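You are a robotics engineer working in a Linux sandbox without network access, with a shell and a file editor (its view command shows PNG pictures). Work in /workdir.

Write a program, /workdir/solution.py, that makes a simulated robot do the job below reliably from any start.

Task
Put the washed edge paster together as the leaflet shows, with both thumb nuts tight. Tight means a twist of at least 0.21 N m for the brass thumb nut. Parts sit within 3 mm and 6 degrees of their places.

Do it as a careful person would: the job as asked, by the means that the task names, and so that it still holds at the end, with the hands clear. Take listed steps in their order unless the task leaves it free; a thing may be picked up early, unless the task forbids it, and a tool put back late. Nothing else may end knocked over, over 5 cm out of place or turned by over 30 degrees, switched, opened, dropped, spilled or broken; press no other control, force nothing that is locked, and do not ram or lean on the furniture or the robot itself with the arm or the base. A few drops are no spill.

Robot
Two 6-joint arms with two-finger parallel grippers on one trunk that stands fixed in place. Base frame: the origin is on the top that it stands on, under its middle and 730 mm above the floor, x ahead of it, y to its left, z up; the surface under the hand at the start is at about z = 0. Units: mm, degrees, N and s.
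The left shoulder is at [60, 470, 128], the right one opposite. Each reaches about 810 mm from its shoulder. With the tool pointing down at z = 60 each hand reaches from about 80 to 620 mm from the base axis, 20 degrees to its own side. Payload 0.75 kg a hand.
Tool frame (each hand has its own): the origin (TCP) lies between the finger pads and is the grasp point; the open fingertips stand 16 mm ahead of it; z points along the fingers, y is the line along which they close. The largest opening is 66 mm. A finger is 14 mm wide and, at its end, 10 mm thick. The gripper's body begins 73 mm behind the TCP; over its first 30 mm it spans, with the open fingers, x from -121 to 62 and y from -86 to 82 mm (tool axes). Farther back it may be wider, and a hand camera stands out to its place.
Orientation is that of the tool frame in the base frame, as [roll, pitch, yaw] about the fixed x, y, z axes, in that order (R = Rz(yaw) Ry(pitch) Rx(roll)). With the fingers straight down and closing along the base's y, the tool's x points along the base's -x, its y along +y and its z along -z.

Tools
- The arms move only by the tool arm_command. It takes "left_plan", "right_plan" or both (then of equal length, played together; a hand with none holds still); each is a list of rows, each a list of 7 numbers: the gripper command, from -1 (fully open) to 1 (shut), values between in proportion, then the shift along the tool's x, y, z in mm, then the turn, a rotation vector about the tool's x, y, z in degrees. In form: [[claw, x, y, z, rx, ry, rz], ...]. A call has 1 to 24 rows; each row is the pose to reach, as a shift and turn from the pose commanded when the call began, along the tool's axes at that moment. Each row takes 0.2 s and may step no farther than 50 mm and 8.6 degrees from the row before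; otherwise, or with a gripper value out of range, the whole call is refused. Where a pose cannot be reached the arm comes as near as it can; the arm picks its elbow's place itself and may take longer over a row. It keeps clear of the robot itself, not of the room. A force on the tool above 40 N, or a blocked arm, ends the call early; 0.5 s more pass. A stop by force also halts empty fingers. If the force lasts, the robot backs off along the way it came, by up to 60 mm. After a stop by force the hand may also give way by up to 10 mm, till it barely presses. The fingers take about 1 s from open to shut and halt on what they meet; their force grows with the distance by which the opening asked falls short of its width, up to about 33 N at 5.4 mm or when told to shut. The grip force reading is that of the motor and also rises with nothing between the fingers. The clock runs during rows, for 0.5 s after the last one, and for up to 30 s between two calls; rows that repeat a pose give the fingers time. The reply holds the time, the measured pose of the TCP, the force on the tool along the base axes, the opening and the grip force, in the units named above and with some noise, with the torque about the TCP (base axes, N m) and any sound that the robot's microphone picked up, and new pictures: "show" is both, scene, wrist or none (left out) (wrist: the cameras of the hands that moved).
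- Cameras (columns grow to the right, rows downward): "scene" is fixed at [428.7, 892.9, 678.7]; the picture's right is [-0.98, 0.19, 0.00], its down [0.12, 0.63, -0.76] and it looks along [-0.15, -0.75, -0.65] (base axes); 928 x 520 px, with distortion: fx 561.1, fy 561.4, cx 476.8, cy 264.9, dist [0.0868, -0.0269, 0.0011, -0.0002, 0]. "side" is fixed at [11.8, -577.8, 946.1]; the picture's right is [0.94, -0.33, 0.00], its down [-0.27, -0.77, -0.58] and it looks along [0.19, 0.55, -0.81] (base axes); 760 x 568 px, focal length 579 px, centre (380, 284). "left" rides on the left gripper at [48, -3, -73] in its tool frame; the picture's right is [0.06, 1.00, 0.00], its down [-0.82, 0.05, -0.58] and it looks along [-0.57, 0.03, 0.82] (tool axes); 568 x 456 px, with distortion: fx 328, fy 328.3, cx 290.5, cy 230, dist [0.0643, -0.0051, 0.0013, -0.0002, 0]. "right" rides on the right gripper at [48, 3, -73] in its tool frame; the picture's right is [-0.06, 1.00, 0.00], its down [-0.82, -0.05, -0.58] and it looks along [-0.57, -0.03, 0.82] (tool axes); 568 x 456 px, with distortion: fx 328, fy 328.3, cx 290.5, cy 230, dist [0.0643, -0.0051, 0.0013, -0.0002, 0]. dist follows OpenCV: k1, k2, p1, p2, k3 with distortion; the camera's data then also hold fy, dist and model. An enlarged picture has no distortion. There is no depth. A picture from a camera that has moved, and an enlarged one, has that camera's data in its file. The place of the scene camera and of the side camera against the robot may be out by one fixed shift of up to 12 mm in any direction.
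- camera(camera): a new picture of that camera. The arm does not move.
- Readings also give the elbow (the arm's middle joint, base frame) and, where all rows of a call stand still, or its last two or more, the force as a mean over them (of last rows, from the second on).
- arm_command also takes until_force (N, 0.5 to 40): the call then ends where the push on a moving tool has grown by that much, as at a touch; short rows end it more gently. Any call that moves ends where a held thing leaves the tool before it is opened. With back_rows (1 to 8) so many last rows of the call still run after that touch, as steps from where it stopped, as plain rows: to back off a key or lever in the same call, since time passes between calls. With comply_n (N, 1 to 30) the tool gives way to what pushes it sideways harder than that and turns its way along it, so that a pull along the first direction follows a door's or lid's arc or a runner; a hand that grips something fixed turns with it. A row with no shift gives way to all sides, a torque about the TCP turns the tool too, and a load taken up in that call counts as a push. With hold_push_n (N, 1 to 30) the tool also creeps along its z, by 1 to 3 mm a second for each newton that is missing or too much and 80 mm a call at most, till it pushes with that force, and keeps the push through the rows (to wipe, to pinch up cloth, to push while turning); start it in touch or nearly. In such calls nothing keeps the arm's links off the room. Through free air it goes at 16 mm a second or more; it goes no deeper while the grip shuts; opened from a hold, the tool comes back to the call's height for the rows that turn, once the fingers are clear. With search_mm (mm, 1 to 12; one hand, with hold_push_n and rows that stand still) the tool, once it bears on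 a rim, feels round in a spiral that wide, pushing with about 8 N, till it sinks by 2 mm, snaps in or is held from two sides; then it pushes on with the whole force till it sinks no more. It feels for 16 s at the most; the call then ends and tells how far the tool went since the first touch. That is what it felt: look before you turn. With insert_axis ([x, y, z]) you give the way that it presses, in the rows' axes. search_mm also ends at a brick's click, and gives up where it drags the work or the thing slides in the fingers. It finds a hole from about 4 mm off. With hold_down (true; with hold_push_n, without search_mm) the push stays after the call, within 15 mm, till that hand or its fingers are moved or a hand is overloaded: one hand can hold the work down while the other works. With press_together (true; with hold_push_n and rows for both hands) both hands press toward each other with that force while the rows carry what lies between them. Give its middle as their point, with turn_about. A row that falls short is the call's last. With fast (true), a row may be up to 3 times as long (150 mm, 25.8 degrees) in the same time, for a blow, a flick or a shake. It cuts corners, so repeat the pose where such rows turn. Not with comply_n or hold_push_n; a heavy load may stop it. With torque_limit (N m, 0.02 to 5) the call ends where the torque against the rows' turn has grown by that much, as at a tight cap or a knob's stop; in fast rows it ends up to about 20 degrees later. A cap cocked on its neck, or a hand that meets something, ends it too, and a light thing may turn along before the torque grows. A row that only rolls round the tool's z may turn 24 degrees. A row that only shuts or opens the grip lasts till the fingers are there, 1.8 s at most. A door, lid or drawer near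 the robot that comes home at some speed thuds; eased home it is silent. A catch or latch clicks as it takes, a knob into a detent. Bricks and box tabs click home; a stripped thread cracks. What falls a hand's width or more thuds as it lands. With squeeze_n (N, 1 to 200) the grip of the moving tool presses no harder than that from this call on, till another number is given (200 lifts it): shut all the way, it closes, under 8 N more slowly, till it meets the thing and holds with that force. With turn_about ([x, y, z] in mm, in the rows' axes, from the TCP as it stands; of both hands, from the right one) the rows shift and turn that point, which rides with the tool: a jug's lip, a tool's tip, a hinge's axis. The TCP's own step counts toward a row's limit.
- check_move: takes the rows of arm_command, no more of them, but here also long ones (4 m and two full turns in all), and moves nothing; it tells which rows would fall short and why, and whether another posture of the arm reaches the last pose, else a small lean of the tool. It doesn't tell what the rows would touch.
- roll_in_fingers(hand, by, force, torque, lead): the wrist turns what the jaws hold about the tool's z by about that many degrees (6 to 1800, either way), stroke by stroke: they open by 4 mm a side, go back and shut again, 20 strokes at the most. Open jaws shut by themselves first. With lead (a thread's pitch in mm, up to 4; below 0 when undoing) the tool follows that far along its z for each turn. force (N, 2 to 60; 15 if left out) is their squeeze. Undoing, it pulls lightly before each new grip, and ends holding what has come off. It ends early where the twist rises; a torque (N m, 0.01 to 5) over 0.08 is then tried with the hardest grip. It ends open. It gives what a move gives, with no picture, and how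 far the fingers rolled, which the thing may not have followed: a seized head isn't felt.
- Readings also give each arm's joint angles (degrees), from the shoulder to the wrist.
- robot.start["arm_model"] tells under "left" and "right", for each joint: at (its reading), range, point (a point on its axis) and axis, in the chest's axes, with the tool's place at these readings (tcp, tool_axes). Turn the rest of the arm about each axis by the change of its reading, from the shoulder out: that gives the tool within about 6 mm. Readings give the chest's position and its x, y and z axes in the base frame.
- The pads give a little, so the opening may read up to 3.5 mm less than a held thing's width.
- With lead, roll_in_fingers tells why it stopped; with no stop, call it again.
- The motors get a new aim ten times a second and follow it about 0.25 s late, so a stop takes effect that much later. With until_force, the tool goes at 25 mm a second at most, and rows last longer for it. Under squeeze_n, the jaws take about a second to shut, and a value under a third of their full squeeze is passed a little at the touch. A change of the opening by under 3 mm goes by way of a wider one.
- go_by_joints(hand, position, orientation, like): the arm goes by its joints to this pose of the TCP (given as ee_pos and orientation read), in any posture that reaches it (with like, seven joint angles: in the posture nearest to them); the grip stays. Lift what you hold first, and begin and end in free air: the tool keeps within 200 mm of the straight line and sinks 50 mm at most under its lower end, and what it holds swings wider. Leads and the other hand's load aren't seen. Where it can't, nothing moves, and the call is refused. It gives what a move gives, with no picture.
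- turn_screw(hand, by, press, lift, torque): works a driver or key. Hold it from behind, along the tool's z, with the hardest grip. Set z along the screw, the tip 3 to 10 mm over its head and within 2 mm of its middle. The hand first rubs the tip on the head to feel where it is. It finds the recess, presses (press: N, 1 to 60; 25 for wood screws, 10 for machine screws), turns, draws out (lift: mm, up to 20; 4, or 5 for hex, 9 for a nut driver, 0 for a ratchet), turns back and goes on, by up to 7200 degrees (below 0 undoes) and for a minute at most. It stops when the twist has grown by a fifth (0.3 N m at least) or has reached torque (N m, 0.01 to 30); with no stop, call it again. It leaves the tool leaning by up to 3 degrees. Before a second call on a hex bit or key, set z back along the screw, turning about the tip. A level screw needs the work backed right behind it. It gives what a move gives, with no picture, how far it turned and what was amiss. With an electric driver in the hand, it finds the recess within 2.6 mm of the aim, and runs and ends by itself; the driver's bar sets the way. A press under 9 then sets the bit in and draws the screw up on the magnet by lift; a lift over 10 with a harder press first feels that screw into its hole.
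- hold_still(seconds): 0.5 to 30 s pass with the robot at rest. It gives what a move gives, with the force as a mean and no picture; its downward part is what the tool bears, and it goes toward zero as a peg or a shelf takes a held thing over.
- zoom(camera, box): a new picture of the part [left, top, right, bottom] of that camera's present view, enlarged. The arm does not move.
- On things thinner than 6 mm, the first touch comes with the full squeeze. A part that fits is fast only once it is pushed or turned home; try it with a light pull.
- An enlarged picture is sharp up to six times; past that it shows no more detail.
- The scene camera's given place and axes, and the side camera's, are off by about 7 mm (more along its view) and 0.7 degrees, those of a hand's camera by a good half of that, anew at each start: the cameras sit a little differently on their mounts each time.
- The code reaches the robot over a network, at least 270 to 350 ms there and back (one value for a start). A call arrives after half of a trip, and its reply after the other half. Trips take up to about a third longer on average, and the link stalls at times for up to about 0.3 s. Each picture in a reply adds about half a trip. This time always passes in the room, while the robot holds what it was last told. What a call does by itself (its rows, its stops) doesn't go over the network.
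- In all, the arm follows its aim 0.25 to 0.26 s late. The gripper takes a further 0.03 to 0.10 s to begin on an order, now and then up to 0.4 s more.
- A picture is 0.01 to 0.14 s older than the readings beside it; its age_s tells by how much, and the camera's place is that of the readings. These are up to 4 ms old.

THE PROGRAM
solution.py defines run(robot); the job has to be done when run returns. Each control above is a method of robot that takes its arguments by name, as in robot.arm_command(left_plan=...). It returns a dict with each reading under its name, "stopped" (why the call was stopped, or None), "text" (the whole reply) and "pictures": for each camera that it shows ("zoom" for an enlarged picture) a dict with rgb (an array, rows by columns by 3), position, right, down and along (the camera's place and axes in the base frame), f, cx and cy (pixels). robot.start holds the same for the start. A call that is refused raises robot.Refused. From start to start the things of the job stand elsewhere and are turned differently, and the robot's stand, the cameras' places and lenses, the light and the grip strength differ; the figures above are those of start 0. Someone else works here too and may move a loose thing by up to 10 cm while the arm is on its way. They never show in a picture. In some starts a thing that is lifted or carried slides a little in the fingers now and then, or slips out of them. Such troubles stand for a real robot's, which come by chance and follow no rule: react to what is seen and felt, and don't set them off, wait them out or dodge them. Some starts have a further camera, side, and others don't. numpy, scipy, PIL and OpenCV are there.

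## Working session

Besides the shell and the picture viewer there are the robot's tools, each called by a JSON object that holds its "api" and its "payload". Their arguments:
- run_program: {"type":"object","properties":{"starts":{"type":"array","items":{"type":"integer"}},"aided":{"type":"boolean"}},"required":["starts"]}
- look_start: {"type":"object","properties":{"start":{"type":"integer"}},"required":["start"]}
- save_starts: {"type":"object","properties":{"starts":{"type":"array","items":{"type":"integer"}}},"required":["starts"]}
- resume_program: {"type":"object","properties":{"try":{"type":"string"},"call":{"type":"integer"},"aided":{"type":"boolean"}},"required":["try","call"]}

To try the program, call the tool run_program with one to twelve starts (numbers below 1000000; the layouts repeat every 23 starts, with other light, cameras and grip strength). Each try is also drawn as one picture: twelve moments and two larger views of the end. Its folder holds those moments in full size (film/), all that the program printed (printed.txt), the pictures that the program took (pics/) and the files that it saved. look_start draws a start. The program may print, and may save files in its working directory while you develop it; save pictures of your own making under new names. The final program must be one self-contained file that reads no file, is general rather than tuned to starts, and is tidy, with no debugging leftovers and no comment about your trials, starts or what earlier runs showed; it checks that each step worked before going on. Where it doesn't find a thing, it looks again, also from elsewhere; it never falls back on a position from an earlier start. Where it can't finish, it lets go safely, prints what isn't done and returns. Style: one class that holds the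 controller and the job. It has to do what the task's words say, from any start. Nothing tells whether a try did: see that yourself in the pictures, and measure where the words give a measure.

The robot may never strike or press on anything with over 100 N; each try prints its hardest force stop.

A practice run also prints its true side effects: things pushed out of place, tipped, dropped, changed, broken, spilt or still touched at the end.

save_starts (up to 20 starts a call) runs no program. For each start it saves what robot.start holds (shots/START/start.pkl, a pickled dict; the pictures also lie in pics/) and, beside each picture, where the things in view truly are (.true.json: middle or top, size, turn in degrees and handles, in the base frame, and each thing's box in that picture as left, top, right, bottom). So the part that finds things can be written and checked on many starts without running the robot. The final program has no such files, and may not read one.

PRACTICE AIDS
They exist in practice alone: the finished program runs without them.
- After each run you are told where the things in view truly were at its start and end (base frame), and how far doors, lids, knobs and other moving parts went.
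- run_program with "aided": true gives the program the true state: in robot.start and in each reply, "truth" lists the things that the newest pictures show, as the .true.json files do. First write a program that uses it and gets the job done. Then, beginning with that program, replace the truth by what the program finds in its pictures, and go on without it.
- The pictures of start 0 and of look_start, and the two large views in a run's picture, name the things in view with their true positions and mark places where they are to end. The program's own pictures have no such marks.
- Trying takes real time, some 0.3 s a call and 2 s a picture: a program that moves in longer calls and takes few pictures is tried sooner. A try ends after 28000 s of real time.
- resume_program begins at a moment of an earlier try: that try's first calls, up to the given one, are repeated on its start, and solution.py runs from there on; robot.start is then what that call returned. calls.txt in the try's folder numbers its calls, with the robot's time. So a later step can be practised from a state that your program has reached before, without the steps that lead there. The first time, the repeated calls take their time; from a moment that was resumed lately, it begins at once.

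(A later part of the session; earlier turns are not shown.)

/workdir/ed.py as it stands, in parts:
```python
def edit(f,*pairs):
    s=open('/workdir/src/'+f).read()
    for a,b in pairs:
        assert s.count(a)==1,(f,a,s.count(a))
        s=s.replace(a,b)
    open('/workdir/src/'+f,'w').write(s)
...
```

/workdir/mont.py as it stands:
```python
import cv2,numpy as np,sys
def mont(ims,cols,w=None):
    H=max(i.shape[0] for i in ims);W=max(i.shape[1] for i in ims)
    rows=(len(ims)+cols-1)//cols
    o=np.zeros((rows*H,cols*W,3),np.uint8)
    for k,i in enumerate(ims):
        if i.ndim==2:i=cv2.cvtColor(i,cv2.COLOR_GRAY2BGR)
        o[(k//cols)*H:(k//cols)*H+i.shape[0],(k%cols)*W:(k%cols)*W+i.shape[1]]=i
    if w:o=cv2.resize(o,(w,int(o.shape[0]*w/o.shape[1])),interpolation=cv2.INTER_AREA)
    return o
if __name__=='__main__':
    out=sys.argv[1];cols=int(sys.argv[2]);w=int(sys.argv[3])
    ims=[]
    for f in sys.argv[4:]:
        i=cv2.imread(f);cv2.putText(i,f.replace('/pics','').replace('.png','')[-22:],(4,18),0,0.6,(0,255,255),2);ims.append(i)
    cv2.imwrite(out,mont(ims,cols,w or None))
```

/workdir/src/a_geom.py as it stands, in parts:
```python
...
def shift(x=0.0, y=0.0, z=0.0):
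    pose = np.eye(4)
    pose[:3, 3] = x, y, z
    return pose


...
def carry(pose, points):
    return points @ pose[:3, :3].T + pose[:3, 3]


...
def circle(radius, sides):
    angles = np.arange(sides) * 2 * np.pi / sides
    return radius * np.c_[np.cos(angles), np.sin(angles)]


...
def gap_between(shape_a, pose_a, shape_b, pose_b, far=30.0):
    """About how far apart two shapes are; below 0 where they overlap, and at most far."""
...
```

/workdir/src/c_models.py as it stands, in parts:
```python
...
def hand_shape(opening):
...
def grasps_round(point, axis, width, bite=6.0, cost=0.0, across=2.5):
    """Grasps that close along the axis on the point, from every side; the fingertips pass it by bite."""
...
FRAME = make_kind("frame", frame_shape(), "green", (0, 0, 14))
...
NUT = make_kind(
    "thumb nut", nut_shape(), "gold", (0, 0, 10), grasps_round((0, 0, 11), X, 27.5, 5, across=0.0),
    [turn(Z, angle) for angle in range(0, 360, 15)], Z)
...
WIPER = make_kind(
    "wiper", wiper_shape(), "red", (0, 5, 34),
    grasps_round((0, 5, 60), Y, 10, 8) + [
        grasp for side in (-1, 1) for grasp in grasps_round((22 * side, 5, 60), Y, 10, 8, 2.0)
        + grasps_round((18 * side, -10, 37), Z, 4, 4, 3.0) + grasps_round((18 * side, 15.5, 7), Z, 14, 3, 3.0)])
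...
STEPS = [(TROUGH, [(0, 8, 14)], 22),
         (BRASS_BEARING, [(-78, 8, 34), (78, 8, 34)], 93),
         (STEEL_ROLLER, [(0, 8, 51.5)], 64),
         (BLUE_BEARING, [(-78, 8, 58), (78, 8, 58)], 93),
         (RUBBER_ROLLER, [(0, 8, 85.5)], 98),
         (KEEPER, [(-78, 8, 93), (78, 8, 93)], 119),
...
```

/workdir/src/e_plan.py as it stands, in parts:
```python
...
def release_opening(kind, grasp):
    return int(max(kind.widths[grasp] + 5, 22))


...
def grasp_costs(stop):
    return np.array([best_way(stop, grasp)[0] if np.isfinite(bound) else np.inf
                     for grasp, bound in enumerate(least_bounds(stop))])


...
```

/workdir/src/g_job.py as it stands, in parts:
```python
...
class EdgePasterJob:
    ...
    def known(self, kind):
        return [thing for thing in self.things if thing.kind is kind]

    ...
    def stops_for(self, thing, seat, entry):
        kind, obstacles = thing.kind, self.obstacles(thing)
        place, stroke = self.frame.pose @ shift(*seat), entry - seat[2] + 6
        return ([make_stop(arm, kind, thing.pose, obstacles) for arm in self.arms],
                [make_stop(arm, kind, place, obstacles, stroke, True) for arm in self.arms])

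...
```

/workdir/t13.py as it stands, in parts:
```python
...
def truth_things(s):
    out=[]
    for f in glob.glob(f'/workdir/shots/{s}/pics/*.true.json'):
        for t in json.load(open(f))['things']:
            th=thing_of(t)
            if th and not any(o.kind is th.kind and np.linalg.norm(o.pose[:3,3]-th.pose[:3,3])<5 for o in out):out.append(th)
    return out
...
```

```bash
cd /workdir; cat harness.py; echo -----; cat t13.py; echo -----; cat dev.py ed.py sv.py; echo ----; cat solution.py
```

```text
exec(open('/workdir/t13.py').read().split("if __name__")[0])
import traceback
KINDS={k.name:k for k in NAMES.values()}
class Wrap:
    def __init__(s,robot,n=0): s.r=robot;s.start=robot.start;s.Refused=robot.Refused;s.n=n;s.last=None;s.log=open('replies.txt','w');s.truth={}
    def __getattr__(s,name):
        def call(**k):
            r=getattr(s.r,name)(**k);s.n+=1;s.last=r
            h='left' if ('left_plan' in k or k.get('hand')=='left') else 'right'
            if 't' in r: s.log.write(f"{s.n} {name} t={r['t']} {h} pos={r[h+'_ee_pos']} F={r[h+'_wrist_force']} op={r[h+'_opening']} gf={r[h+'_grasp_force']} stop={r['stopped']} "+' '.join(l for l in r['text'].split('\n') if not l.startswith(('t:','left_','right_','chest','left joints','right joints')))+'\n');s.log.flush()
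            return r
        return call
_fit=fit_shape;_count=[0]
def fit_shape(views,shape,guess,spread,*a,**k):
    f=_fit(views,shape,guess,spread,*a,**k)
    if not QUIET[0]:
        v,cam,scr=views[0];b=inv(cam);_count[0]+=1
        im=overlay(v,[(shape,b@f.pose,[(s,b@p,m) for s,p,m in scr])],1.5,False)
        cv2.imwrite(f'fit{_count[0]:03d}.jpg',im);print(f'[{_count[0]}]',end='')
        if KEEP[0]: pickle.dump((dict(rgb=v.rgb,focal=v.focal,centre=v.centre,dist=v.dist,size=v.size,white=v.white),cam,[(name_of(s),p,m) for s,p,m in scr],name_of(shape),guess,spread,f.pose),open(f'fit{_count[0]:03d}.pkl','wb'))
    return f
QUIET=[False];KEEP=[True]
def name_of(shape):
    for k in KINDS.values():
        if k.shape is shape:return k.name
    return 'tips' if shape is OPEN_TIPS else round(2*shape.solids[1].corners[0,1])
def save_state(job,tag):
    th=[{**vars(t),'kind':t.kind.name} for t in job.things]
    arms=[{**vars(a),'load':None if a.load is None else [t is a.load for t in job.things].index(True)} for a in job.arms]
    pickle.dump((th,arms,job.robot.n),open(f'state{job.robot.n}.pkl','wb'));print(f'== call {job.robot.n} {tag}',flush=True)
def load_state(robot,f):
    th,arms,n=pickle.load(open(f,'rb'));job=EdgePasterJob.__new__(EdgePasterJob);job.robot=Wrap(robot,n)
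    job.things=[Record(**{**t,'kind':KINDS[t['kind']]}) for t in th];job.frame=[t for t in job.things if t.kind is FRAME][0]
    job.arms=[Record(**{'adrift':True,**a,'load':None if a['load'] is None else job.things[a['load']]}) for a in arms];return job
def layout_of(robot):
    p=np.array(robot.start['left_ee_pos']+robot.start['right_ee_pos']);tr=[t for t in robot.start['truth'] if 'frame' in t['name']][0]
    return min(range(23),key=lambda s:np.linalg.norm([t for t in truth_things(s) if t.kind is FRAME][0].pose[:2,3]-tr['centre'][:2]))
def shape_named(n): return KINDS[n].shape if n in KINDS else OPEN_TIPS if n=='tips' else finger_shape(n)
def load_fit(f):
    d,cam,scr,name,guess,spread,pose=pickle.load(open(f,'rb'))
    v=make_view(dict(rgb=d['rgb'],right=X,down=Y,along=Z,position=np.zeros(3),f=d['focal'][0],fy=d['focal'][1],cx=d['centre'][0]+.5,cy=d['centre'][1]+.5,dist=d['dist']),d['white'])
    return Record(view=v,cam=cam,screens=[(shape_named(n),p,m) for n,p,m in scr],shape=shape_named(name),name=name,guess=guess,spread=spread,pose=pose)
def show(d,pose,scale=2,crop=True):
    b=inv(d.cam);return overlay(d.view,[(d.shape,b@pose,[(s,b@p,m) for s,p,m in d.screens])],scale,crop)
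def refit(d,**k): return _fit([(d.view,d.cam,d.screens)],d.shape,d.guess,d.spread,**k)
def side_by_side(ims,f='v/a.jpg',h=None):
    h=h or max(i.shape[0] for i in ims);cv2.imwrite(f,np.hstack([cv2.resize(i,None,fx=h/i.shape[0],fy=h/i.shape[0])[:h] for i in ims]),[1,90])
_follow=EdgePasterJob.follow;JLOG=[]
def _logged(self,arm,path,*a,**k):
    before=(arm.reading.copy(),arm.aim.copy(),arm.leaning.copy());_follow(self,arm,path,*a,**k)
    JLOG.append((arm.hand,*before,arm.intent.copy(),arm.reading.copy(),arm.aim.copy(),arm.leaning.copy(),None if not arm.load else arm.load.kind.name));pickle.dump(JLOG,open('jlog.pkl','wb'))
EdgePasterJob.follow=_logged
def said(r): return ' '.join(l for l in r['text'].split('\n') if not l.startswith(('t:','left_','right_','chest','left joints','right joints')))
def truth_in_frame(job,r,name):
    return [(carry(inv(job.frame.pose),np.array(t['centre'],float)).round(1).tolist(),{k:v for k,v in t.items() if k not in('name','centre','box','size')}) for t in r.get('truth',[]) if name in t['name']]
-----
exec(open('/workdir/dev.py').read())
NAMES={'trough':TROUGH,'brass bearing':BRASS_BEARING,'blue bearing':BLUE_BEARING,'steel':STEEL_ROLLER,'rubber':RUBBER_ROLLER,'keeper':KEEPER,'thumb':NUT,'feed':FEED_TABLE,'wiper':WIPER,'frame':FRAME,'cradle':CRADLE,'leaflet':LEAFLET}
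def thing_of(t):
    for n,k in NAMES.items():
        if n in t['name']:
            R=turn(Z,t['yaw'])
            if k is STEEL_ROLLER and t['centre'][2]<30:R=R@turn(Y,-3.2)
            if k is WIPER and t['centre'][2]<30:R=R@WIPER.rests[1]
            P=shift(*t['centre'])@R@shift(*-k.shape.middle)
            if k in(FRAME,CRADLE,LEAFLET):P[2,3]=0
            return make_thing(k,P)
def truth_things(s):
    out=[]
    for f in glob.glob(f'/workdir/shots/{s}/pics/*.true.json'):
        for t in json.load(open(f))['things']:
            th=thing_of(t)
            if th and not any(o.kind is th.kind and np.linalg.norm(o.pose[:3,3]-th.pose[:3,3])<5 for o in out):out.append(th)
    return out
if __name__=='__main__':
  import io,contextlib
  for s in map(int,sys.argv[1:]):
    st=pickle.load(open(f'shots/{s}/start.pkl','rb'));job=EdgePasterJob(Record(start=st,Refused=KeyError));job.things=truth_things(s)
    if not job.known(LEAFLET):job.things.append(make_thing(LEAFLET,shift(600,0,0)@turn(Z,-90)))
    job.frame=job.known(FRAME)[0];line=[];t0=time.time()
    for kind,seats,entry in STEPS:
        seats=list(seats)
        for k in range(6):
            c=[t for t in job.known(kind) if t.seat is None]
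            if not c or not seats:break
            try:
                with contextlib.redirect_stdout(io.StringIO()): th,seat,m=job.plan_move(c,seats,entry)
            except RuntimeError: line.append(kind.name[:5]+' FAIL');break
            tilt=lambda P:int(np.degrees(np.arccos(min(1,-(P@kind.grasps[m.grasp])[2,2]))))
            line.append(kind.name[:3]+f' {"" if m.target.seat else "R"}{m.arm.hand[0]}{m.cost:.0f}/{tilt(m.take)}')
            th.pose=m.leave
            if m.target.seat:
                th.seat=seat;seats.remove(seat)
                if kind is NUT:
                    try:k=job.plan_strokes(th);line[-1]+=f'[{k.arm.hand[0]}{k.last-k.first} e{k.start[2]:.0f}]'
                    except RuntimeError:line[-1]+='[FAIL]'
    print(s,f'{time.time()-t0:.0f}s',', '.join(line),flush=True)
-----
import pickle,json,glob,sys,os,time
for _f in sorted(glob.glob('/workdir/src/*.py')):
    exec(compile(open(_f).read(),_f,'exec'))
sys.path.insert(0,"/workdir")
from mont import mont
np.set_printoptions(precision=2,suppress=True,linewidth=160)
def load_pic(f):
    if f.endswith('.pkl'): return pickle.load(open(f,'rb'))
    p=json.load(open(f[:-4]+'.json')); p['rgb']=cv2.imread(f)[:,:,::-1].copy(); return p
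def overlay(view,items,scale=2,crop=True,img=None):
    im=cv2.resize(np.ascontiguousarray(view.rgb[:,:,::-1]),None,fx=scale,fy=scale,interpolation=cv2.INTER_CUBIC) if img is None else img
    allp=[]
    for shape,pose,screens in items:
        e=visible_edges(view,shape,pose,screens,5000)
        for p,o in zip(e.pixel,e.outer):
            q=((p+0.5)*scale-0.5).round().astype(int)
            im[max(q[1],0):q[1]+1+(scale>1.5),max(q[0],0):q[0]+1+(scale>1.5)]=(0,255,255) if o else (255,0,255)
        allp.append(e.pixel)
    if crop and sum(map(len,allp)):
        p=np.vstack(allp)*scale; lo=np.maximum(p.min(0)-20,0).astype(int);hi=(p.max(0)+20).astype(int)
        im=im[lo[1]:hi[1],lo[0]:hi[0]]
    return im
def cam_spread(pose_in_cam,mm=(4,4,4),deg=(2,2,2),pivot=(0,0,0)):
    # spread of the shape (own axes) due to camera uncertainty
    out=[]
    for k,s in enumerate(list(mm)+list(deg)):
        d=np.zeros(6);d[k]=0.01
        out.append(to_step(inv(pose_in_cam)@shift(*pivot)@from_step(d)@inv(shift(*pivot))@pose_in_cam)*100*s)
    return np.array(out).T
SH={'left':np.array([60,470,128.]),'right':np.array([60,-470,128.])}
def links(hand,q):
    T=shift(*SH[hand]);out=[]
    for pre,ax,a in zip([(0,0,0),(0,0,0),(59.55,0,300),(0,0,300),(0,0,0),(0,0,0)],[Z,Y,Y,Z,Y,Z],q):
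        T=T@shift(*pre)@turn(ax,a);out.append(T)
    return out
def FK(hand,q): return links(hand,q)[-1]@shift(0,0,199.7)
def IK(hand,T):
    w=T[:3,3]-199.7*T[:3,2]-SH[hand];r=np.hypot(w[0],w[1]);d=np.linalg.norm(w);L1=np.hypot(59.55,300);L2=300;o=np.arctan2(59.55,300)
    if d>L1+L2: return None
    e=np.arccos((d*d-L1*L1-L2*L2)/(2*L1*L2));a=np.arctan2(r,w[2])-np.arctan2(L2*np.sin(e),L1+L2*np.cos(e))
    q1,q2,q3=np.degrees([np.arctan2(w[1],w[0]),a-o,e+o])
    R=(turn(Z,q1)@turn(Y,q2+q3))[:3,:3].T@T[:3,:3]
    return np.array([q1,q2,q3,*np.degrees([np.arctan2(R[1,2],R[0,2]),np.arccos(R[2,2]),np.arctan2(R[2,1],-R[2,0])])])
def read_pose(r,hand):
    T=np.eye(4);T[:3,:3]=Rotation.from_euler('xyz',r[hand+'_orientation'],degrees=True).as_matrix();T[:3,3]=r[hand+'_ee_pos'];return T
def go(robot,hand,T):
    return robot.go_by_joints(hand=hand,position=[float(x) for x in T[:3,3]],orientation=[float(x) for x in Rotation.from_matrix(T[:3,:3]).as_euler('xyz',degrees=True)])
def rows_to(A,B,g,n=1,hold=0):
    s=to_step(inv(A)@B);n=max(n,int(np.ceil(max(np.linalg.norm(s[:3])/48,np.linalg.norm(s[3:])/8.4))))
    return [[g]+[float(x) for x in s*(k+1)/n] for k in range(n)]+[[g]+[float(x) for x in s]]*hold
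def slim(r): return {k:v for k,v in r.items() if k!='pictures'}
def jmove(robot,hand,q0,q1,g,**kw):
    n=2
    while True:
        P=[FK(hand,q0+(q1-q0)*k/n) for k in range(n+1)]
        st=np.array([to_step(inv(a)@b) for a,b in zip(P,P[1:])])
        if np.linalg.norm(st[:,:3],axis=1).max()<45 and np.linalg.norm(st[:,3:],axis=1).max()<8: break
        n+=1
    for i in range(0,n,16):
        r=robot.arm_command(**{hand+'_plan':[[g]+[float(x) for x in to_step(inv(P[i])@p)] for p in P[i+1:i+17]]},**kw)
    return r
def edit(f,*pairs):
    s=open('/workdir/src/'+f).read()
    for a,b in pairs:
        assert s.count(a)==1,(f,a,s.count(a))
        s=s.replace(a,b)
    open('/workdir/src/'+f,'w').write(s)
def cut(f,a,b,new):
    s=open('/workdir/src/'+f).read();i=s.index(a);j=s.index(b,i) if b else len(s)
    open('/workdir/src/'+f,'w').write(s[:i]+new+s[j:])
exec(open('/workdir/t13.py').read().split("if __name__")[0])
def load_survey(f):
    lay,raw,arms=pickle.load(open(f,'rb'));arms={a['hand']:Record(**a) for a in arms};shots=[]
    for hand,j,readings,p in raw:
        p=dict(p);p['rgb']=cv2.imdecode(p['rgb'],1);arm=arms[hand];tool=tool_at(arm,j)
        shots.append(Record(view=make_view(p),arm=arm,joints=j,tool=tool,camera=tool@arm.mount,fingers=(finger_shape(66),tool,1.0)))
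    return lay,shots,list(arms.values())
def pose_err(kind,a,b):
    best=None
    for t in kind.twins:
        s=to_step(inv(a@t)@b);d=np.linalg.norm(carry(a@t,kind.centre)-carry(b,kind.centre));r=np.linalg.norm(s[3:])
        if best is None or r<best[1]:best=(d,r)
    return best
import re
def truth_of_start(lay,extra={3:(600,0),4:(561,8)}):
    return truth_things(lay)
----
exec(open('/workdir/harness.py').read())
import io,contextlib
def run(robot):
    QUIET[0]=True
    job=EdgePasterJob(Wrap(robot));lay=layout_of(robot);job.things=truth_things(lay);job.frame=[t for t in job.things if t.kind is FRAME][0]
    shots=[];_look=job.look
    def look(arm):
        s=_look(arm);p=dict(job.robot.last['pictures'][arm.hand]);p['rgb']=cv2.imencode('.png',np.ascontiguousarray(p['rgb']))[1]
        shots.append((arm.hand,s.joints,[a.reading.copy() for a in job.arms],p));return s
    job.look=look
    buf=io.StringIO()
    with contextlib.redirect_stdout(buf):
      for arm,s in zip(job.arms,(1,-1)):
        job.take_turn(arm);job.find_fingers(arm)
        for tx,ty in [(290,540),(450,370),(400,130),(290,0),(110,170),(230,300)]:
            J=np.array(looking_joints(arm,np.array([tx,ty*s,0.]),(410,),(0,10,20,30),job.obstacles(),285))
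            cams=[tool_at(arm,j)@arm.mount for j in J]
            cost=strain(arm,J)+np.array([np.linalg.norm(c[:2,3]-(tx,ty*s))/150 for c in cams])+np.abs(J[:,5])/120
            job.travel(arm,J[np.argmin(cost)]);job.look(arm)
        job.calibrate(arm)
    open('log.txt','w').write(buf.getvalue())
    pickle.dump((lay,shots,[dict(vars(a)) for a in job.arms]),open('survey.pkl','wb'))
```

```bash
cd /workdir; export OMP_NUM_THREADS=1 OPENBLAS_NUM_THREADS=1; cat > t21.py <<'EOF'
exec(open('/workdir/t13.py').read().split("if __name__")[0])
s=1
st=pickle.load(open(f'shots/{s}/start.pkl','rb'));job=EdgePasterJob(Record(start=st,Refused=KeyError));job.things=truth_things(s)
job.frame=job.known(FRAME)[0]
for kind,seats,entry in STEPS[:-1]:
    for th,seat in zip(job.known(kind),seats):
        th.seat=seat;th.pose=job.frame.pose@shift(*seat)
        if kind is NUT: th.pose=job.frame.pose@shift(seat[0],seat[1],105)
w=job.known(WIPER)[0]
src,tg=job.stops_for(w,STEPS[-1][1][0],26)
for stop in tg:
    c=grasp_costs(stop);print(stop.arm.hand,len(stop.ways.grasps),np.isfinite(stop.bounds).sum(),np.isfinite(c).sum(),np.sort(c)[:5])
    for row in np.argsort(stop.bounds)[:6]:
        g=stop.ways.grasps[row];T=stop.ways.tools[row];hand=hand_shape(release_opening(WIPER,g))
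        print(g,stop.bounds[row].round(2),(inv(job.frame.pose)@T)[:3,2:].T.round(2).tolist(),'self',gap_between(hand,WIPER.grasps[g],WIPER.shape,np.eye(4)).round(1),[(t.kind.name,round(gap_between(hand,T,t.kind.shape,t.pose),1)) for t in job.things if t is not w and gap_between(hand,T,t.kind.shape,t.pose)<5])
EOF
python3 t21.py; grep -n "WIPER = " -A4 old/src_1550/c_models.py; grep -n "def release_opening" -A3 old/src_1550/*.py; cat lay.txt | head -60
```

```text
left 78 62 0 [inf inf inf inf inf]
36 0.21 [[0.0, -0.0, -1.0], [2.5, 49.0, 82.0]] self 6.0 [('rubber roller', np.float64(-0.5))]
37 0.22 [[0.0, -0.0, -1.0], [-2.5, 49.0, 82.0]] self 6.0 [('rubber roller', np.float64(-0.5))]
38 0.26 [[-0.17, -0.0, -0.98], [3.85, 49.0, 81.44]] self 6.0 [('rubber roller', np.float64(-1.4))]
39 0.27 [[-0.17, -0.0, -0.98], [-1.07, 49.0, 82.31]] self 6.0 [('rubber roller', np.float64(-1.2))]
34 0.45 [[0.17, 0.0, -0.98], [1.07, 49.0, 82.31]] self 6.0 [('rubber roller', np.float64(-1.2))]
35 0.48 [[0.17, 0.0, -0.98], [-3.85, 49.0, 81.44]] self 6.0 [('rubber roller', np.float64(-1.4))]
right 78 72 0 [inf inf inf inf inf]
36 0.04 [[0.0, -0.0, -1.0], [2.5, 49.0, 82.0]] self 6.0 [('rubber roller', np.float64(-0.5))]
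37 0.04 [[0.0, -0.0, -1.0], [-2.5, 49.0, 82.0]] self 6.0 [('rubber roller', np.float64(-0.5))]
38 0.14 [[-0.17, -0.0, -0.98], [3.85, 49.0, 81.44]] self 6.0 [('rubber roller', np.float64(-1.4))]
39 0.14 [[-0.17, -0.0, -0.98], [-1.07, 49.0, 82.31]] self 6.0 [('rubber roller', np.float64(-1.2))]
34 0.17 [[0.17, 0.0, -0.98], [1.07, 49.0, 82.31]] self 6.0 [('rubber roller', np.float64(-1.2))]
35 0.18 [[0.17, 0.0, -0.98], [-3.85, 49.0, 81.44]] self 6.0 [('rubber roller', np.float64(-1.4))]
192:WIPER = make_kind("wiper", wiper_shape(), "red", (0, 5, 34), grasps_round((0, 5, 60), Y, 10, 8))
193-
194-# The leaflet's steps: the part, its places in the frame, and the height of its origin where it first meets the frame.
195-STEPS = [(TROUGH, [(0, 8, 14)], 22),
196-         (BRASS_BEARING, [(-78, 8, 34), (78, 8, 34)], 93),
old/src_1550/e_plan.py:44:def release_opening(kind, grasp):
old/src_1550/e_plan.py-45-    return int(max(kind.widths[grasp] + 5, 22))
old/src_1550/e_plan.py-46-
old/src_1550/e_plan.py-47-
--- 0 ['scene', 'right', 'left', 'side'] [316.2, 157.0, 269.2] [278.5, -73.5, 268.2] [0.1, -0.2, 128.0] [60.0, 470.0, 0.0] [428.7 892.9 678.7] [  11.8 -577.8  946.1]
   blue bearing [149, 157, 17] [26, 32, 34] 165.0 0 
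   blue bearing [450, 336, 17] [26, 32, 34] 89.0 0 
   brass bearing [66, 139, 12] [26, 32, 24] -67.0 0 
   brass bearing [85, 196, 12] [26, 32, 24] 81.0 0 
   brass thumb nut [316, -430, 9] [28, 28, 17] 77.0 0 
   brass thumb nut [390, -123, 9] [28, 28, 17] -177.0 0 
   edge paster frame [329, 101, 59] [210, 160, 119] 171.0 0 
   grey rubber roller [423, -123, 15] [188, 30, 30] 89.0 9 
   keeper plate [196, -53, 6] [22, 72, 12] 14.0 0 
   keeper plate [455, -298, 6] [22, 72, 12] 29.0 0 
   leaflet [574, 50, 133] [420, 193, 265] -90.0 0 
   red paste wiper [399, 522, 38] [80, 35, 75] -144.0 0 
   roller cradle [304, -255, 18] [150, 124, 36] -99.0 0 
   steel paste roller [268, -259, 34] [208, 52, 52] -99.0 7 
   white paste trough [240, 433, 13] [92, 55, 26] 95.0 0 
   yellow feed table [374, 274, 39] [106, 54, 78] -71.0 0 
--- 1 ['scene', 'right', 'left', 'side'] [307.3, 174.3, 268.9] [279.6, -72.4, 268.5] [-0.1, -0.0, 128.1] [60.0, 470.0, 0.0] [-277.9 1127.4 1314.4] [ -24.9   71.5 1068.9]
   blue bearing [167, 364, 17] [26, 32, 34] -93.0 0 
   blue bearing [404, 167, 17] [26, 32, 34] 2.0 0 
   brass bearing [377, 366, 12] [26, 32, 24] 37.0 0 
   brass bearing [477, 65, 12] [26, 32, 24] -82.0 0 
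   brass thumb nut [218, -108, 9] [28, 28, 17] -156.0 0 
   brass thumb nut [305, -253, 9] [28, 28, 17] -25.0 0 
   edge paster frame [258, 18, 59] [210, 160, 119] -174.0 0 
   grey rubber roller [188, -175, 15] [188, 30, 30] 178.0 0 
   keeper plate [200, -279, 6] [22, 72, 12] -2.0 0 
   keeper plate [425, -7, 6] [22, 72, 12] 124.0 0 
   leaflet [624, 6, 133] [420, 193, 265] -90.0 0 
   red paste wiper [196, 202, 38] [80, 35, 75] -109.0 0 
   roller cradle [428, -236, 18] [150, 124, 36] -84.0 0 
   steel paste roller [394, -250, 34] [208, 52, 52] -84.0 7 
   white paste trough [294, 238, 13] [92, 55, 26] 25.0 0 
   yellow feed table [426, 255, 39] [106, 54, 78] 19.0 0 
--- 2 ['scene', 'right', 'left', 'side'] [319.8, 149.9, 268.7] [259.2, -125.6, 293.4] [0.1, 0.0, 127.8] [60.0, 470.0, 0.0] [ 291.3 -868.1  692. ] [  30.1   21.4 1179. ]
   blue bearing [113, 30, 17] [26, 32, 34] -51.0 0 
   blue bearing [408, 361, 17] [26, 32, 34] -89.0 0 
   brass bearing [216, 210, 12] [26, 32, 24] 4.0 0 
   brass bearing [229, 332, 12] [26, 32, 24] -159.0 0 
   brass thumb nut [274, -221, 9] [28, 28, 17] -38.0 0 
   brass thumb nut [376, -390, 9] [28, 28, 17] 141.0 0 
   edge paster frame [359, 34, 59] [210, 160, 119] 97.0 0 
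   grey rubber roller [501, -339, 15] [188, 30, 30] 85.0 0 
   keeper plate [100, -246, 6] [22, 72, 12] -83.0 0 
   keeper plate [284, -131, 6] [22, 72, 12] -120.0 0 
   leaflet [614, -8, 133] [420, 193, 265] -88.0 0 
   red paste wiper [195, 9, 38] [80, 35, 75] -50.0 0 
   roller cradle [395, -270, 18] [150, 124, 36] -90.0 0 
   steel paste roller [266, -375, 21] [208, 52, 52] -91.0 3 
   white paste trough [389, 228, 13] [92, 55, 26] 122.0 0 
   yellow feed table [513, 431, 39] [106, 54, 78] 4.0 0 
--- 3 ['scene', 'right', 'left', 'side'] [300.2, 470.2, 325.5] [240.7, -342.4, 372.0] [-0.0, 0.1, 127.9] [60.0, 470.0, 0.0] [-266.9  515.8  947.6] [-148.6 -418.  1508.2]
   blue bearing [78, 45, 17] [26, 32, 34] -41.0 0 
   blue bearing [229, 9, 17] [26, 32, 34] -44.0 0 
   brass bearing [242, 84, 12] [26, 32, 24] -27.0 0 
   brass bearing [288, 200, 12] [26, 32, 24] -165.0 0 
   brass thumb nut [204, -341, 9] [28, 28, 17] -1.0 0 
   brass thumb nut [208, -539, 9] [28, 28, 17] -155.0 0 
   edge paster frame [352, -127, 59] [210, 160, 119] -91.0 0 
   grey rubber roller [483, -434, 15] [188, 30, 30] -93.0 0 
```

```bash
cd /workdir; diff old/src_1550/c_models.py src/c_models.py | head -120; grep -n "def room_cost" -A32 old/src_1550/e_plan.py; ls runs; grep -h "op=" runs/01[0-9]*/replies.txt 2>/dev/null | awk '{for(i=1;i<=NF;i++) if($i ~ /^op=/) print $i}' | sort | uniq -c | sort -k2 -t= -n | head -60
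```

```text
145c145
<         if stable and all((twins[:, :3, :3] @ down @ other).max() < 0.985 for other in downs):
---
>         if stable and height > -60 and all((twins[:, :3, :3] @ down @ other).max() < 0.985 for other in downs):
163a164,168
> def make_thing(kind, pose):
>     """One thing on the table. seat is its place in the frame once it is there; done, that it was seen to sit right."""
>     return Record(kind=kind, pose=pose, seat=None, done=False, tight=False)
> 
> 
171c176,179
< TROUGH = make_kind("trough", trough_shape(), "white", (0, 0, 10), grasps_round((0, 0, 20), Y, 55), HALF_TURNS)
---
> TROUGH = make_kind(
>     "trough", trough_shape(), "white", (0, 0, 10),
>     grasps_round((0, 0, 20), Y, 55) + grasps_round((15, 0, 11), Y, 55, 5, 2.0)
>     + grasps_round((0, 25, 13), Z, 26, 7, 3.0), HALF_TURNS)
174c182
<     grasps_round((0, 0, 9), X, 26, 5), HALF_TURNS)
---
>     grasps_round((0, 0, 9), X, 26, 5) + grasps_round((9, 0, 12), Y, 32, 5, 3.0), HALF_TURNS)
177c185,186
<     grasps_round((0, 0, 19), X, 26, 5) + grasps_round((0, 10, 27), X, 26, 5, 1.0), HALF_TURNS)
---
>     grasps_round((0, 0, 19), X, 26, 5) + grasps_round((0, 10, 27), X, 26, 5, 1.0)
>     + grasps_round((9, 0, 17), Y, 32, 5, 3.0), HALF_TURNS)
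185c194,195
<     "keeper plate", keeper_shape(), "steel", (0, 0, 6), grasps_round((0, 0, 6), X, 22, 3),
---
>     "keeper plate", keeper_shape(), "steel", (0, 0, 6),
>     grasps_round((0, 0, 6), X, 22, 3) + grasps_round((2, 10, 6), Z, 12, 4, 3.0),
191,192c201,209
<     "feed table", feed_table_shape(), "gold", (0, -3, 43), grasps_round((0, -5, 66), X, 8, 7))
< WIPER = make_kind("wiper", wiper_shape(), "red", (0, 5, 34), grasps_round((0, 5, 60), Y, 10, 8))
---
>     "feed table", feed_table_shape(), "gold", (0, -3, 43),
>     grasps_round((0, -5, 66), X, 8, 7) + grasps_round((0, -18, 68), X, 8, 6, 2.0)
>     + [grasp for side in (-1, 1) for grasp in grasps_round((49 * side, -12, 25), X, 8, 6, 3.0)
>        + grasps_round((35 * side, 0, 53), Y, 54, 6, 3.0)])
> WIPER = make_kind(
>     "wiper", wiper_shape(), "red", (0, 5, 34),
>     grasps_round((0, 5, 60), Y, 10, 8) + [
>         grasp for side in (-1, 1) for grasp in grasps_round((22 * side, 5, 60), Y, 10, 8, 2.0)
>         + grasps_round((18 * side, -10, 37), Z, 4, 4, 3.0) + grasps_round((18 * side, 15.5, 7), Z, 14, 3, 3.0)])
201c218
<          (NUT, [(-78, 31, 105), (78, 31, 105)], 119),
---
>          (NUT, [(-78, 31, 112), (78, 31, 112)], 119),
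203a221,225
> # A nut drops to its place above, and is screwed down from there onto the keeper plate.
> KEEPER_TOP, THREAD_PITCH, TIGHT = 105.0, 1.5, 0.21
> # How many there are of each kind, in the order in which they are best told apart.
> STOCK = [(LEAFLET, 1), (CRADLE, 1), (FEED_TABLE, 1), (WIPER, 1), (STEEL_ROLLER, 1), (BLUE_BEARING, 2), (NUT, 2),
>          (BRASS_BEARING, 2), (TROUGH, 1), (RUBBER_ROLLER, 1), (KEEPER, 2)]
206c228,229
<                        peg(0, 0, [(-45, 62), (35, 55)], sides=12)], coarse=12.0)
---
>                        peg(0, 0, [(-45, 62), (35, 55)], sides=12), block((-215, -60), (-55, 55), (-128, -60))],
>                       coarse=12.0)
209a233,235
> # Until the leaflet has been found, the hands keep out of the space where it may stand.
> BACK_OF_TABLE = make_shape([solid([(x, y, z) for y in (-450, 450) for x, z in ((440, 0), (570, 275), (800, 275), (800, 0))])],
>                            coarse=15.0)
53:def room_cost(arm, tool, opening, obstacles, least):
54-    """A cost for coming down on this tool pose near the obstacles; infinite where the gap falls under least."""
55-    hand, gap = hand_shape(opening), 30.0
56-    for height in (0, 12, 30, 60, 100):
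57-        joints = lean_into_reach(arm, raised(tool, height))
58-        if joints is None:
59-            return np.inf
60-        pose = tool_at(arm, joints)
61-        gap = min(gap, gap_to(obstacles, hand, pose, 15.0), own_gap(arm, joints, hand, pose) - 15)
62-        if gap < least:
63-            return np.inf
64-    return 1.5 * np.exp(-(gap - least) / 3)
65-
66-
67-def make_stop(arm, kind, pose, obstacles, stroke=10.0, seat=False):
68-    """A place where an arm may take or leave a part, with the cost of each way to hold it there."""
69-    ways = ways_to_hold(kind, pose)
70-    return Record(arm=arm, kind=kind, pose=pose, obstacles=obstacles, seat=seat, ways=ways, known={},
71-                  bounds=ways.costs + reach_costs(arm, ways.tools, stroke))
72-
73-
74-def best_way(stop, grasp):
75-    """The least cost of this grasp at the stop, and the pose of the part (one of its twins) that goes with it."""
76-    if grasp not in stop.known:
77-        kind, best = stop.kind, (np.inf, None)
78-        opening = (release_opening if stop.seat else approach_opening)(kind, grasp)
79-        rows = np.flatnonzero(stop.ways.grasps == grasp)
80-        if gap_between(hand_shape(release_opening(kind, grasp)), kind.grasps[grasp], kind.shape, np.eye(4)) > 0.8:
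81-            for row in rows[np.argsort(stop.bounds[rows])]:
82-                if stop.bounds[row] >= best[0]:
83-                    break
84-                cost = stop.bounds[row] + room_cost(stop.arm, stop.ways.tools[row], opening, stop.obstacles,
85-                                                    0.7 if stop.seat else 2.0)
003_start8
004_start8
005_start1
006_start1
006_start22
006_start7
007_start1
007_start22
007_start7
008_start1
009_start1
010_start1
011_start1
012_start1
012_start7
013_start1
014_start1
015_start1
016_start1
017_start1
018_start1
019_start1
020_start1
021_start1
022_start1
023_start1
024_start23
024_start25
024_start26
024_start27
024_start31
024_start33
024_start36
024_start37
     20 op=7.5
      3 op=7.6
     22 op=9.1
      3 op=12.7
      3 op=15.2
     16 op=20.8
     32 op=20.9
      7 op=22.1
      4 op=24.1
     18 op=25.0
      9 op=25.2
     10 op=25.6
     12 op=25.7
      3 op=26.8
      1 op=26.9
     14 op=27.0
     10 op=29.2
      3 op=30.6
      3 op=30.8
      3 op=31.0
      3 op=31.3
      3 op=35.1
     55 op=35.3
      5 op=35.8
      5 op=35.9
      4 op=39.5
      5 op=39.7
     12 op=40.0
      5 op=41.1
      3 op=41.4
      2 op=41.5
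      1 op=42.1
      5 op=43.9
     11 op=50.0
     11 op=54.1
      3 op=59.8
      1 op=62.8
      1 op=65.4
      2 op=65.6
      2 op=65.7
     10 op=65.8
    441 op=65.9
     65 op=66.0
     58 op=66.1
```

```bash
cd /workdir; grep -l "op=12.7\|op=15.2\|op=22.1" runs/*/replies.txt; for f in $(grep -l "op=12.7\|op=15.2\|op=22.1" runs/*/replies.txt); do echo $f; grep -n -B2 -A4 "op=12.7\|op=15.2\|op=22.1" $f | cut -c1-260; done; ls runs/023_start1 | head -30; grep -rn "release_opening" old/*/*.py | grep "def " ; ls old
```

```text
runs/013_start1/replies.txt
runs/013_start1/replies.txt
1-114 arm_command t=237.2 left pos=[398.9, 190.2, 161.2] F=[9.6, -7.3, 1.9] op=65.8 gf=0.0 stop=None 
2-115 arm_command t=239.6 left pos=[427.3, 255.5, 121.9] F=[1.0, -0.8, 2.9] op=65.8 gf=0.1 stop=None 
3:117 arm_command t=242.1 left pos=[427.0, 255.9, 120.0] F=[0.8, -0.3, 2.4] op=22.1 gf=0.0 stop=None 
4:118 arm_command t=243.4 left pos=[426.2, 254.4, 105.8] F=[-0.4, 0.6, 3.0] op=22.1 gf=0.1 stop=None 
5:119 arm_command t=244.4 left pos=[424.9, 254.4, 102.9] F=[6.3, -4.8, -0.4] op=22.1 gf=0.0 stop=None 
6:120 arm_command t=245.9 left pos=[424.6, 253.6, 81.6] F=[1.5, -0.6, 3.1] op=22.1 gf=0.0 stop=None 
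7:121 arm_command t=247.1 left pos=[425.8, 253.6, 73.6] F=[2.0, -1.9, 3.3] op=22.1 gf=0.1 stop=None 
8:122 arm_command t=248.2 left pos=[425.4, 254.6, 71.9] F=[7.3, -5.4, -1.2] op=22.1 gf=0.1 stop=None 
9:123 arm_command t=249.2 left pos=[425.4, 255.7, 73.9] F=[1.4, -0.4, -5.1] op=22.1 gf=0.0 stop=None 
10-124 arm_command t=250.5 left pos=[426.0, 256.2, 75.3] F=[3.2, -1.8, 0.6] op=7.5 gf=29.7 stop=None 
11-125 arm_command t=252.5 left pos=[425.0, 253.5, 94.5] F=[1.3, 0.2, -6.6] op=7.5 gf=29.7 stop=None 
12-127 arm_command t=258.9 left pos=[332.2, 120.3, 222.6] F=[-5.5, 8.9, -6.0] op=7.5 gf=30.0 stop=None 
13-128 arm_command t=262.5 left pos=[254.5, 60.2, 126.3] F=[1.0, -0.3, 3.1] op=7.5 gf=30.1 stop=None 
--
31-150 arm_command t=333.6 left pos=[255.0, 61.3, 101.1] F=[5.1, -9.5, -0.7] op=7.5 gf=29.9 stop=None 
32-151 arm_command t=352.2 left pos=[255.6, 58.9, 87.6] F=[2.1, -4.6, 7.2] op=7.5 gf=30.7 stop=None the left tool went since the first touch: [0.1, -3.3, -0.2]
33:152 arm_command t=354.3 left pos=[255.6, 58.9, 87.7] F=[-0.9, 3.0, 0.2] op=12.7 gf=0.2 stop=None 
34:153 arm_command t=357.0 left pos=[257.2, 63.8, 107.7] F=[0.5, -0.6, -5.4] op=12.7 gf=0.1 stop=None 
35:154 arm_command t=358.2 left pos=[257.1, 62.7, 157.0] F=[0.3, 0.1, -4.0] op=12.7 gf=0.0 stop=None 
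36-155 arm_command t=360.3 left pos=[257.0, 63.1, 157.9] F=[-1.1, 3.6, -1.0] op=65.9 gf=0.0 stop=None 
37-157 arm_command t=364.2 left pos=[200.7, 197.3, 119.8] F=[0.6, -1.1, 3.6] op=65.9 gf=0.1 stop=None 
38-159 arm_command t=366.6 left pos=[200.6, 197.7, 118.8] F=[0.8, -1.3, 3.0] op=24.1 gf=0.0 stop=None 
39-160 arm_command t=367.9 left pos=[200.7, 198.0, 100.7] F=[0.3, -1.7, 3.5] op=24.1 gf=0.1 stop=None 
--
62-188 arm_command t=464.4 left pos=[260.6, -29.6, 92.5] F=[5.9, -16.6, 0.0] op=9.1 gf=30.6 stop=None 
63-189 arm_command t=483.1 left pos=[259.7, -25.2, 79.0] F=[1.0, 2.1, 9.9] op=9.1 gf=29.9 stop=None the left tool went since the first touch: [-1.9, 4.4, -0.3]
64:190 arm_command t=484.4 left pos=[253.1, -25.3, 70.0] F=[-1.1, 3.8, 1.6] op=15.2 gf=0.2 stop=None 
65:191 arm_command t=487.4 left pos=[252.7, -24.1, 102.1] F=[0.4, 0.3, -5.1] op=15.2 gf=0.0 stop=None 
66:192 arm_command t=488.9 left pos=[253.2, -24.9, 164.6] F=[-5.5, 13.4, -4.1] op=15.2 gf=0.0 stop=None 
67-193 arm_command t=491.0 left pos=[252.8, -23.9, 165.6] F=[2.8, -8.1, 3.5] op=66.0 gf=0.1 stop=None 
calls.txt
film.png
printed.txt
replies.txt
solution.py
old/src_1550/e_plan.py:44:def release_opening(kind, grasp):
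src_1550
```

```bash
cd /workdir; export OMP_NUM_THREADS=1 OPENBLAS_NUM_THREADS=1; python3 - <<'EOF'
from ed import *
edit('c_models.py',('grasps_round((0, 5, 60), Y, 10, 8) + [','grasps_round((0, 5, 64), Y, 10, 8) + ['),('grasps_round((22 * side, 5, 60), Y, 10, 8, 2.0)','grasps_round((22 * side, 5, 64), Y, 10, 8, 2.0)'))
edit('e_plan.py',('max(kind.widths[grasp] + 5, 22)','max(kind.widths[grasp] + 5, 18)'))
EOF
cat > t22.py <<'EOF'
exec(open('/workdir/t13.py').read().split("if __name__")[0])
def draw(s):
    im=np.full((760,1300,3),235,np.uint8)
    for t in truth_things(s):
        for p in t.kind.shape.solids:
            c=carry(t.pose,p.corners);px=np.c_[650-c[:,1],680-c[:,0]]
            col={'green':(60,160,60),'blue':(200,80,0),'red':(0,0,220),'gold':(0,190,230),'wood':(90,140,190),'steel':(130,130,130),'white':(255,255,255)}.get(p.colour,(200,200,200))
            h=cv2.convexHull(px.round().astype(np.int32));cv2.fillConvexPoly(im,h,col);cv2.polylines(im,[h],True,(0,0,0),1)
    for y in(470,-470):cv2.circle(im,(650-y,620),112,(0,0,0),1)
    cv2.putText(im,str(s),(20,50),0,2,(0,0,0),3);cv2.imwrite(f'v/top{s}.png',im)
for s in map(int,sys.argv[1:]):draw(s)
EOF
python3 t22.py 0 14 10 12 13 8; python3 mont.py v/a.jpg 2 1900 v/top0.png v/top14.png v/top10.png v/top12.png v/top13.png v/top8.png
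```

```text
(no output)
```

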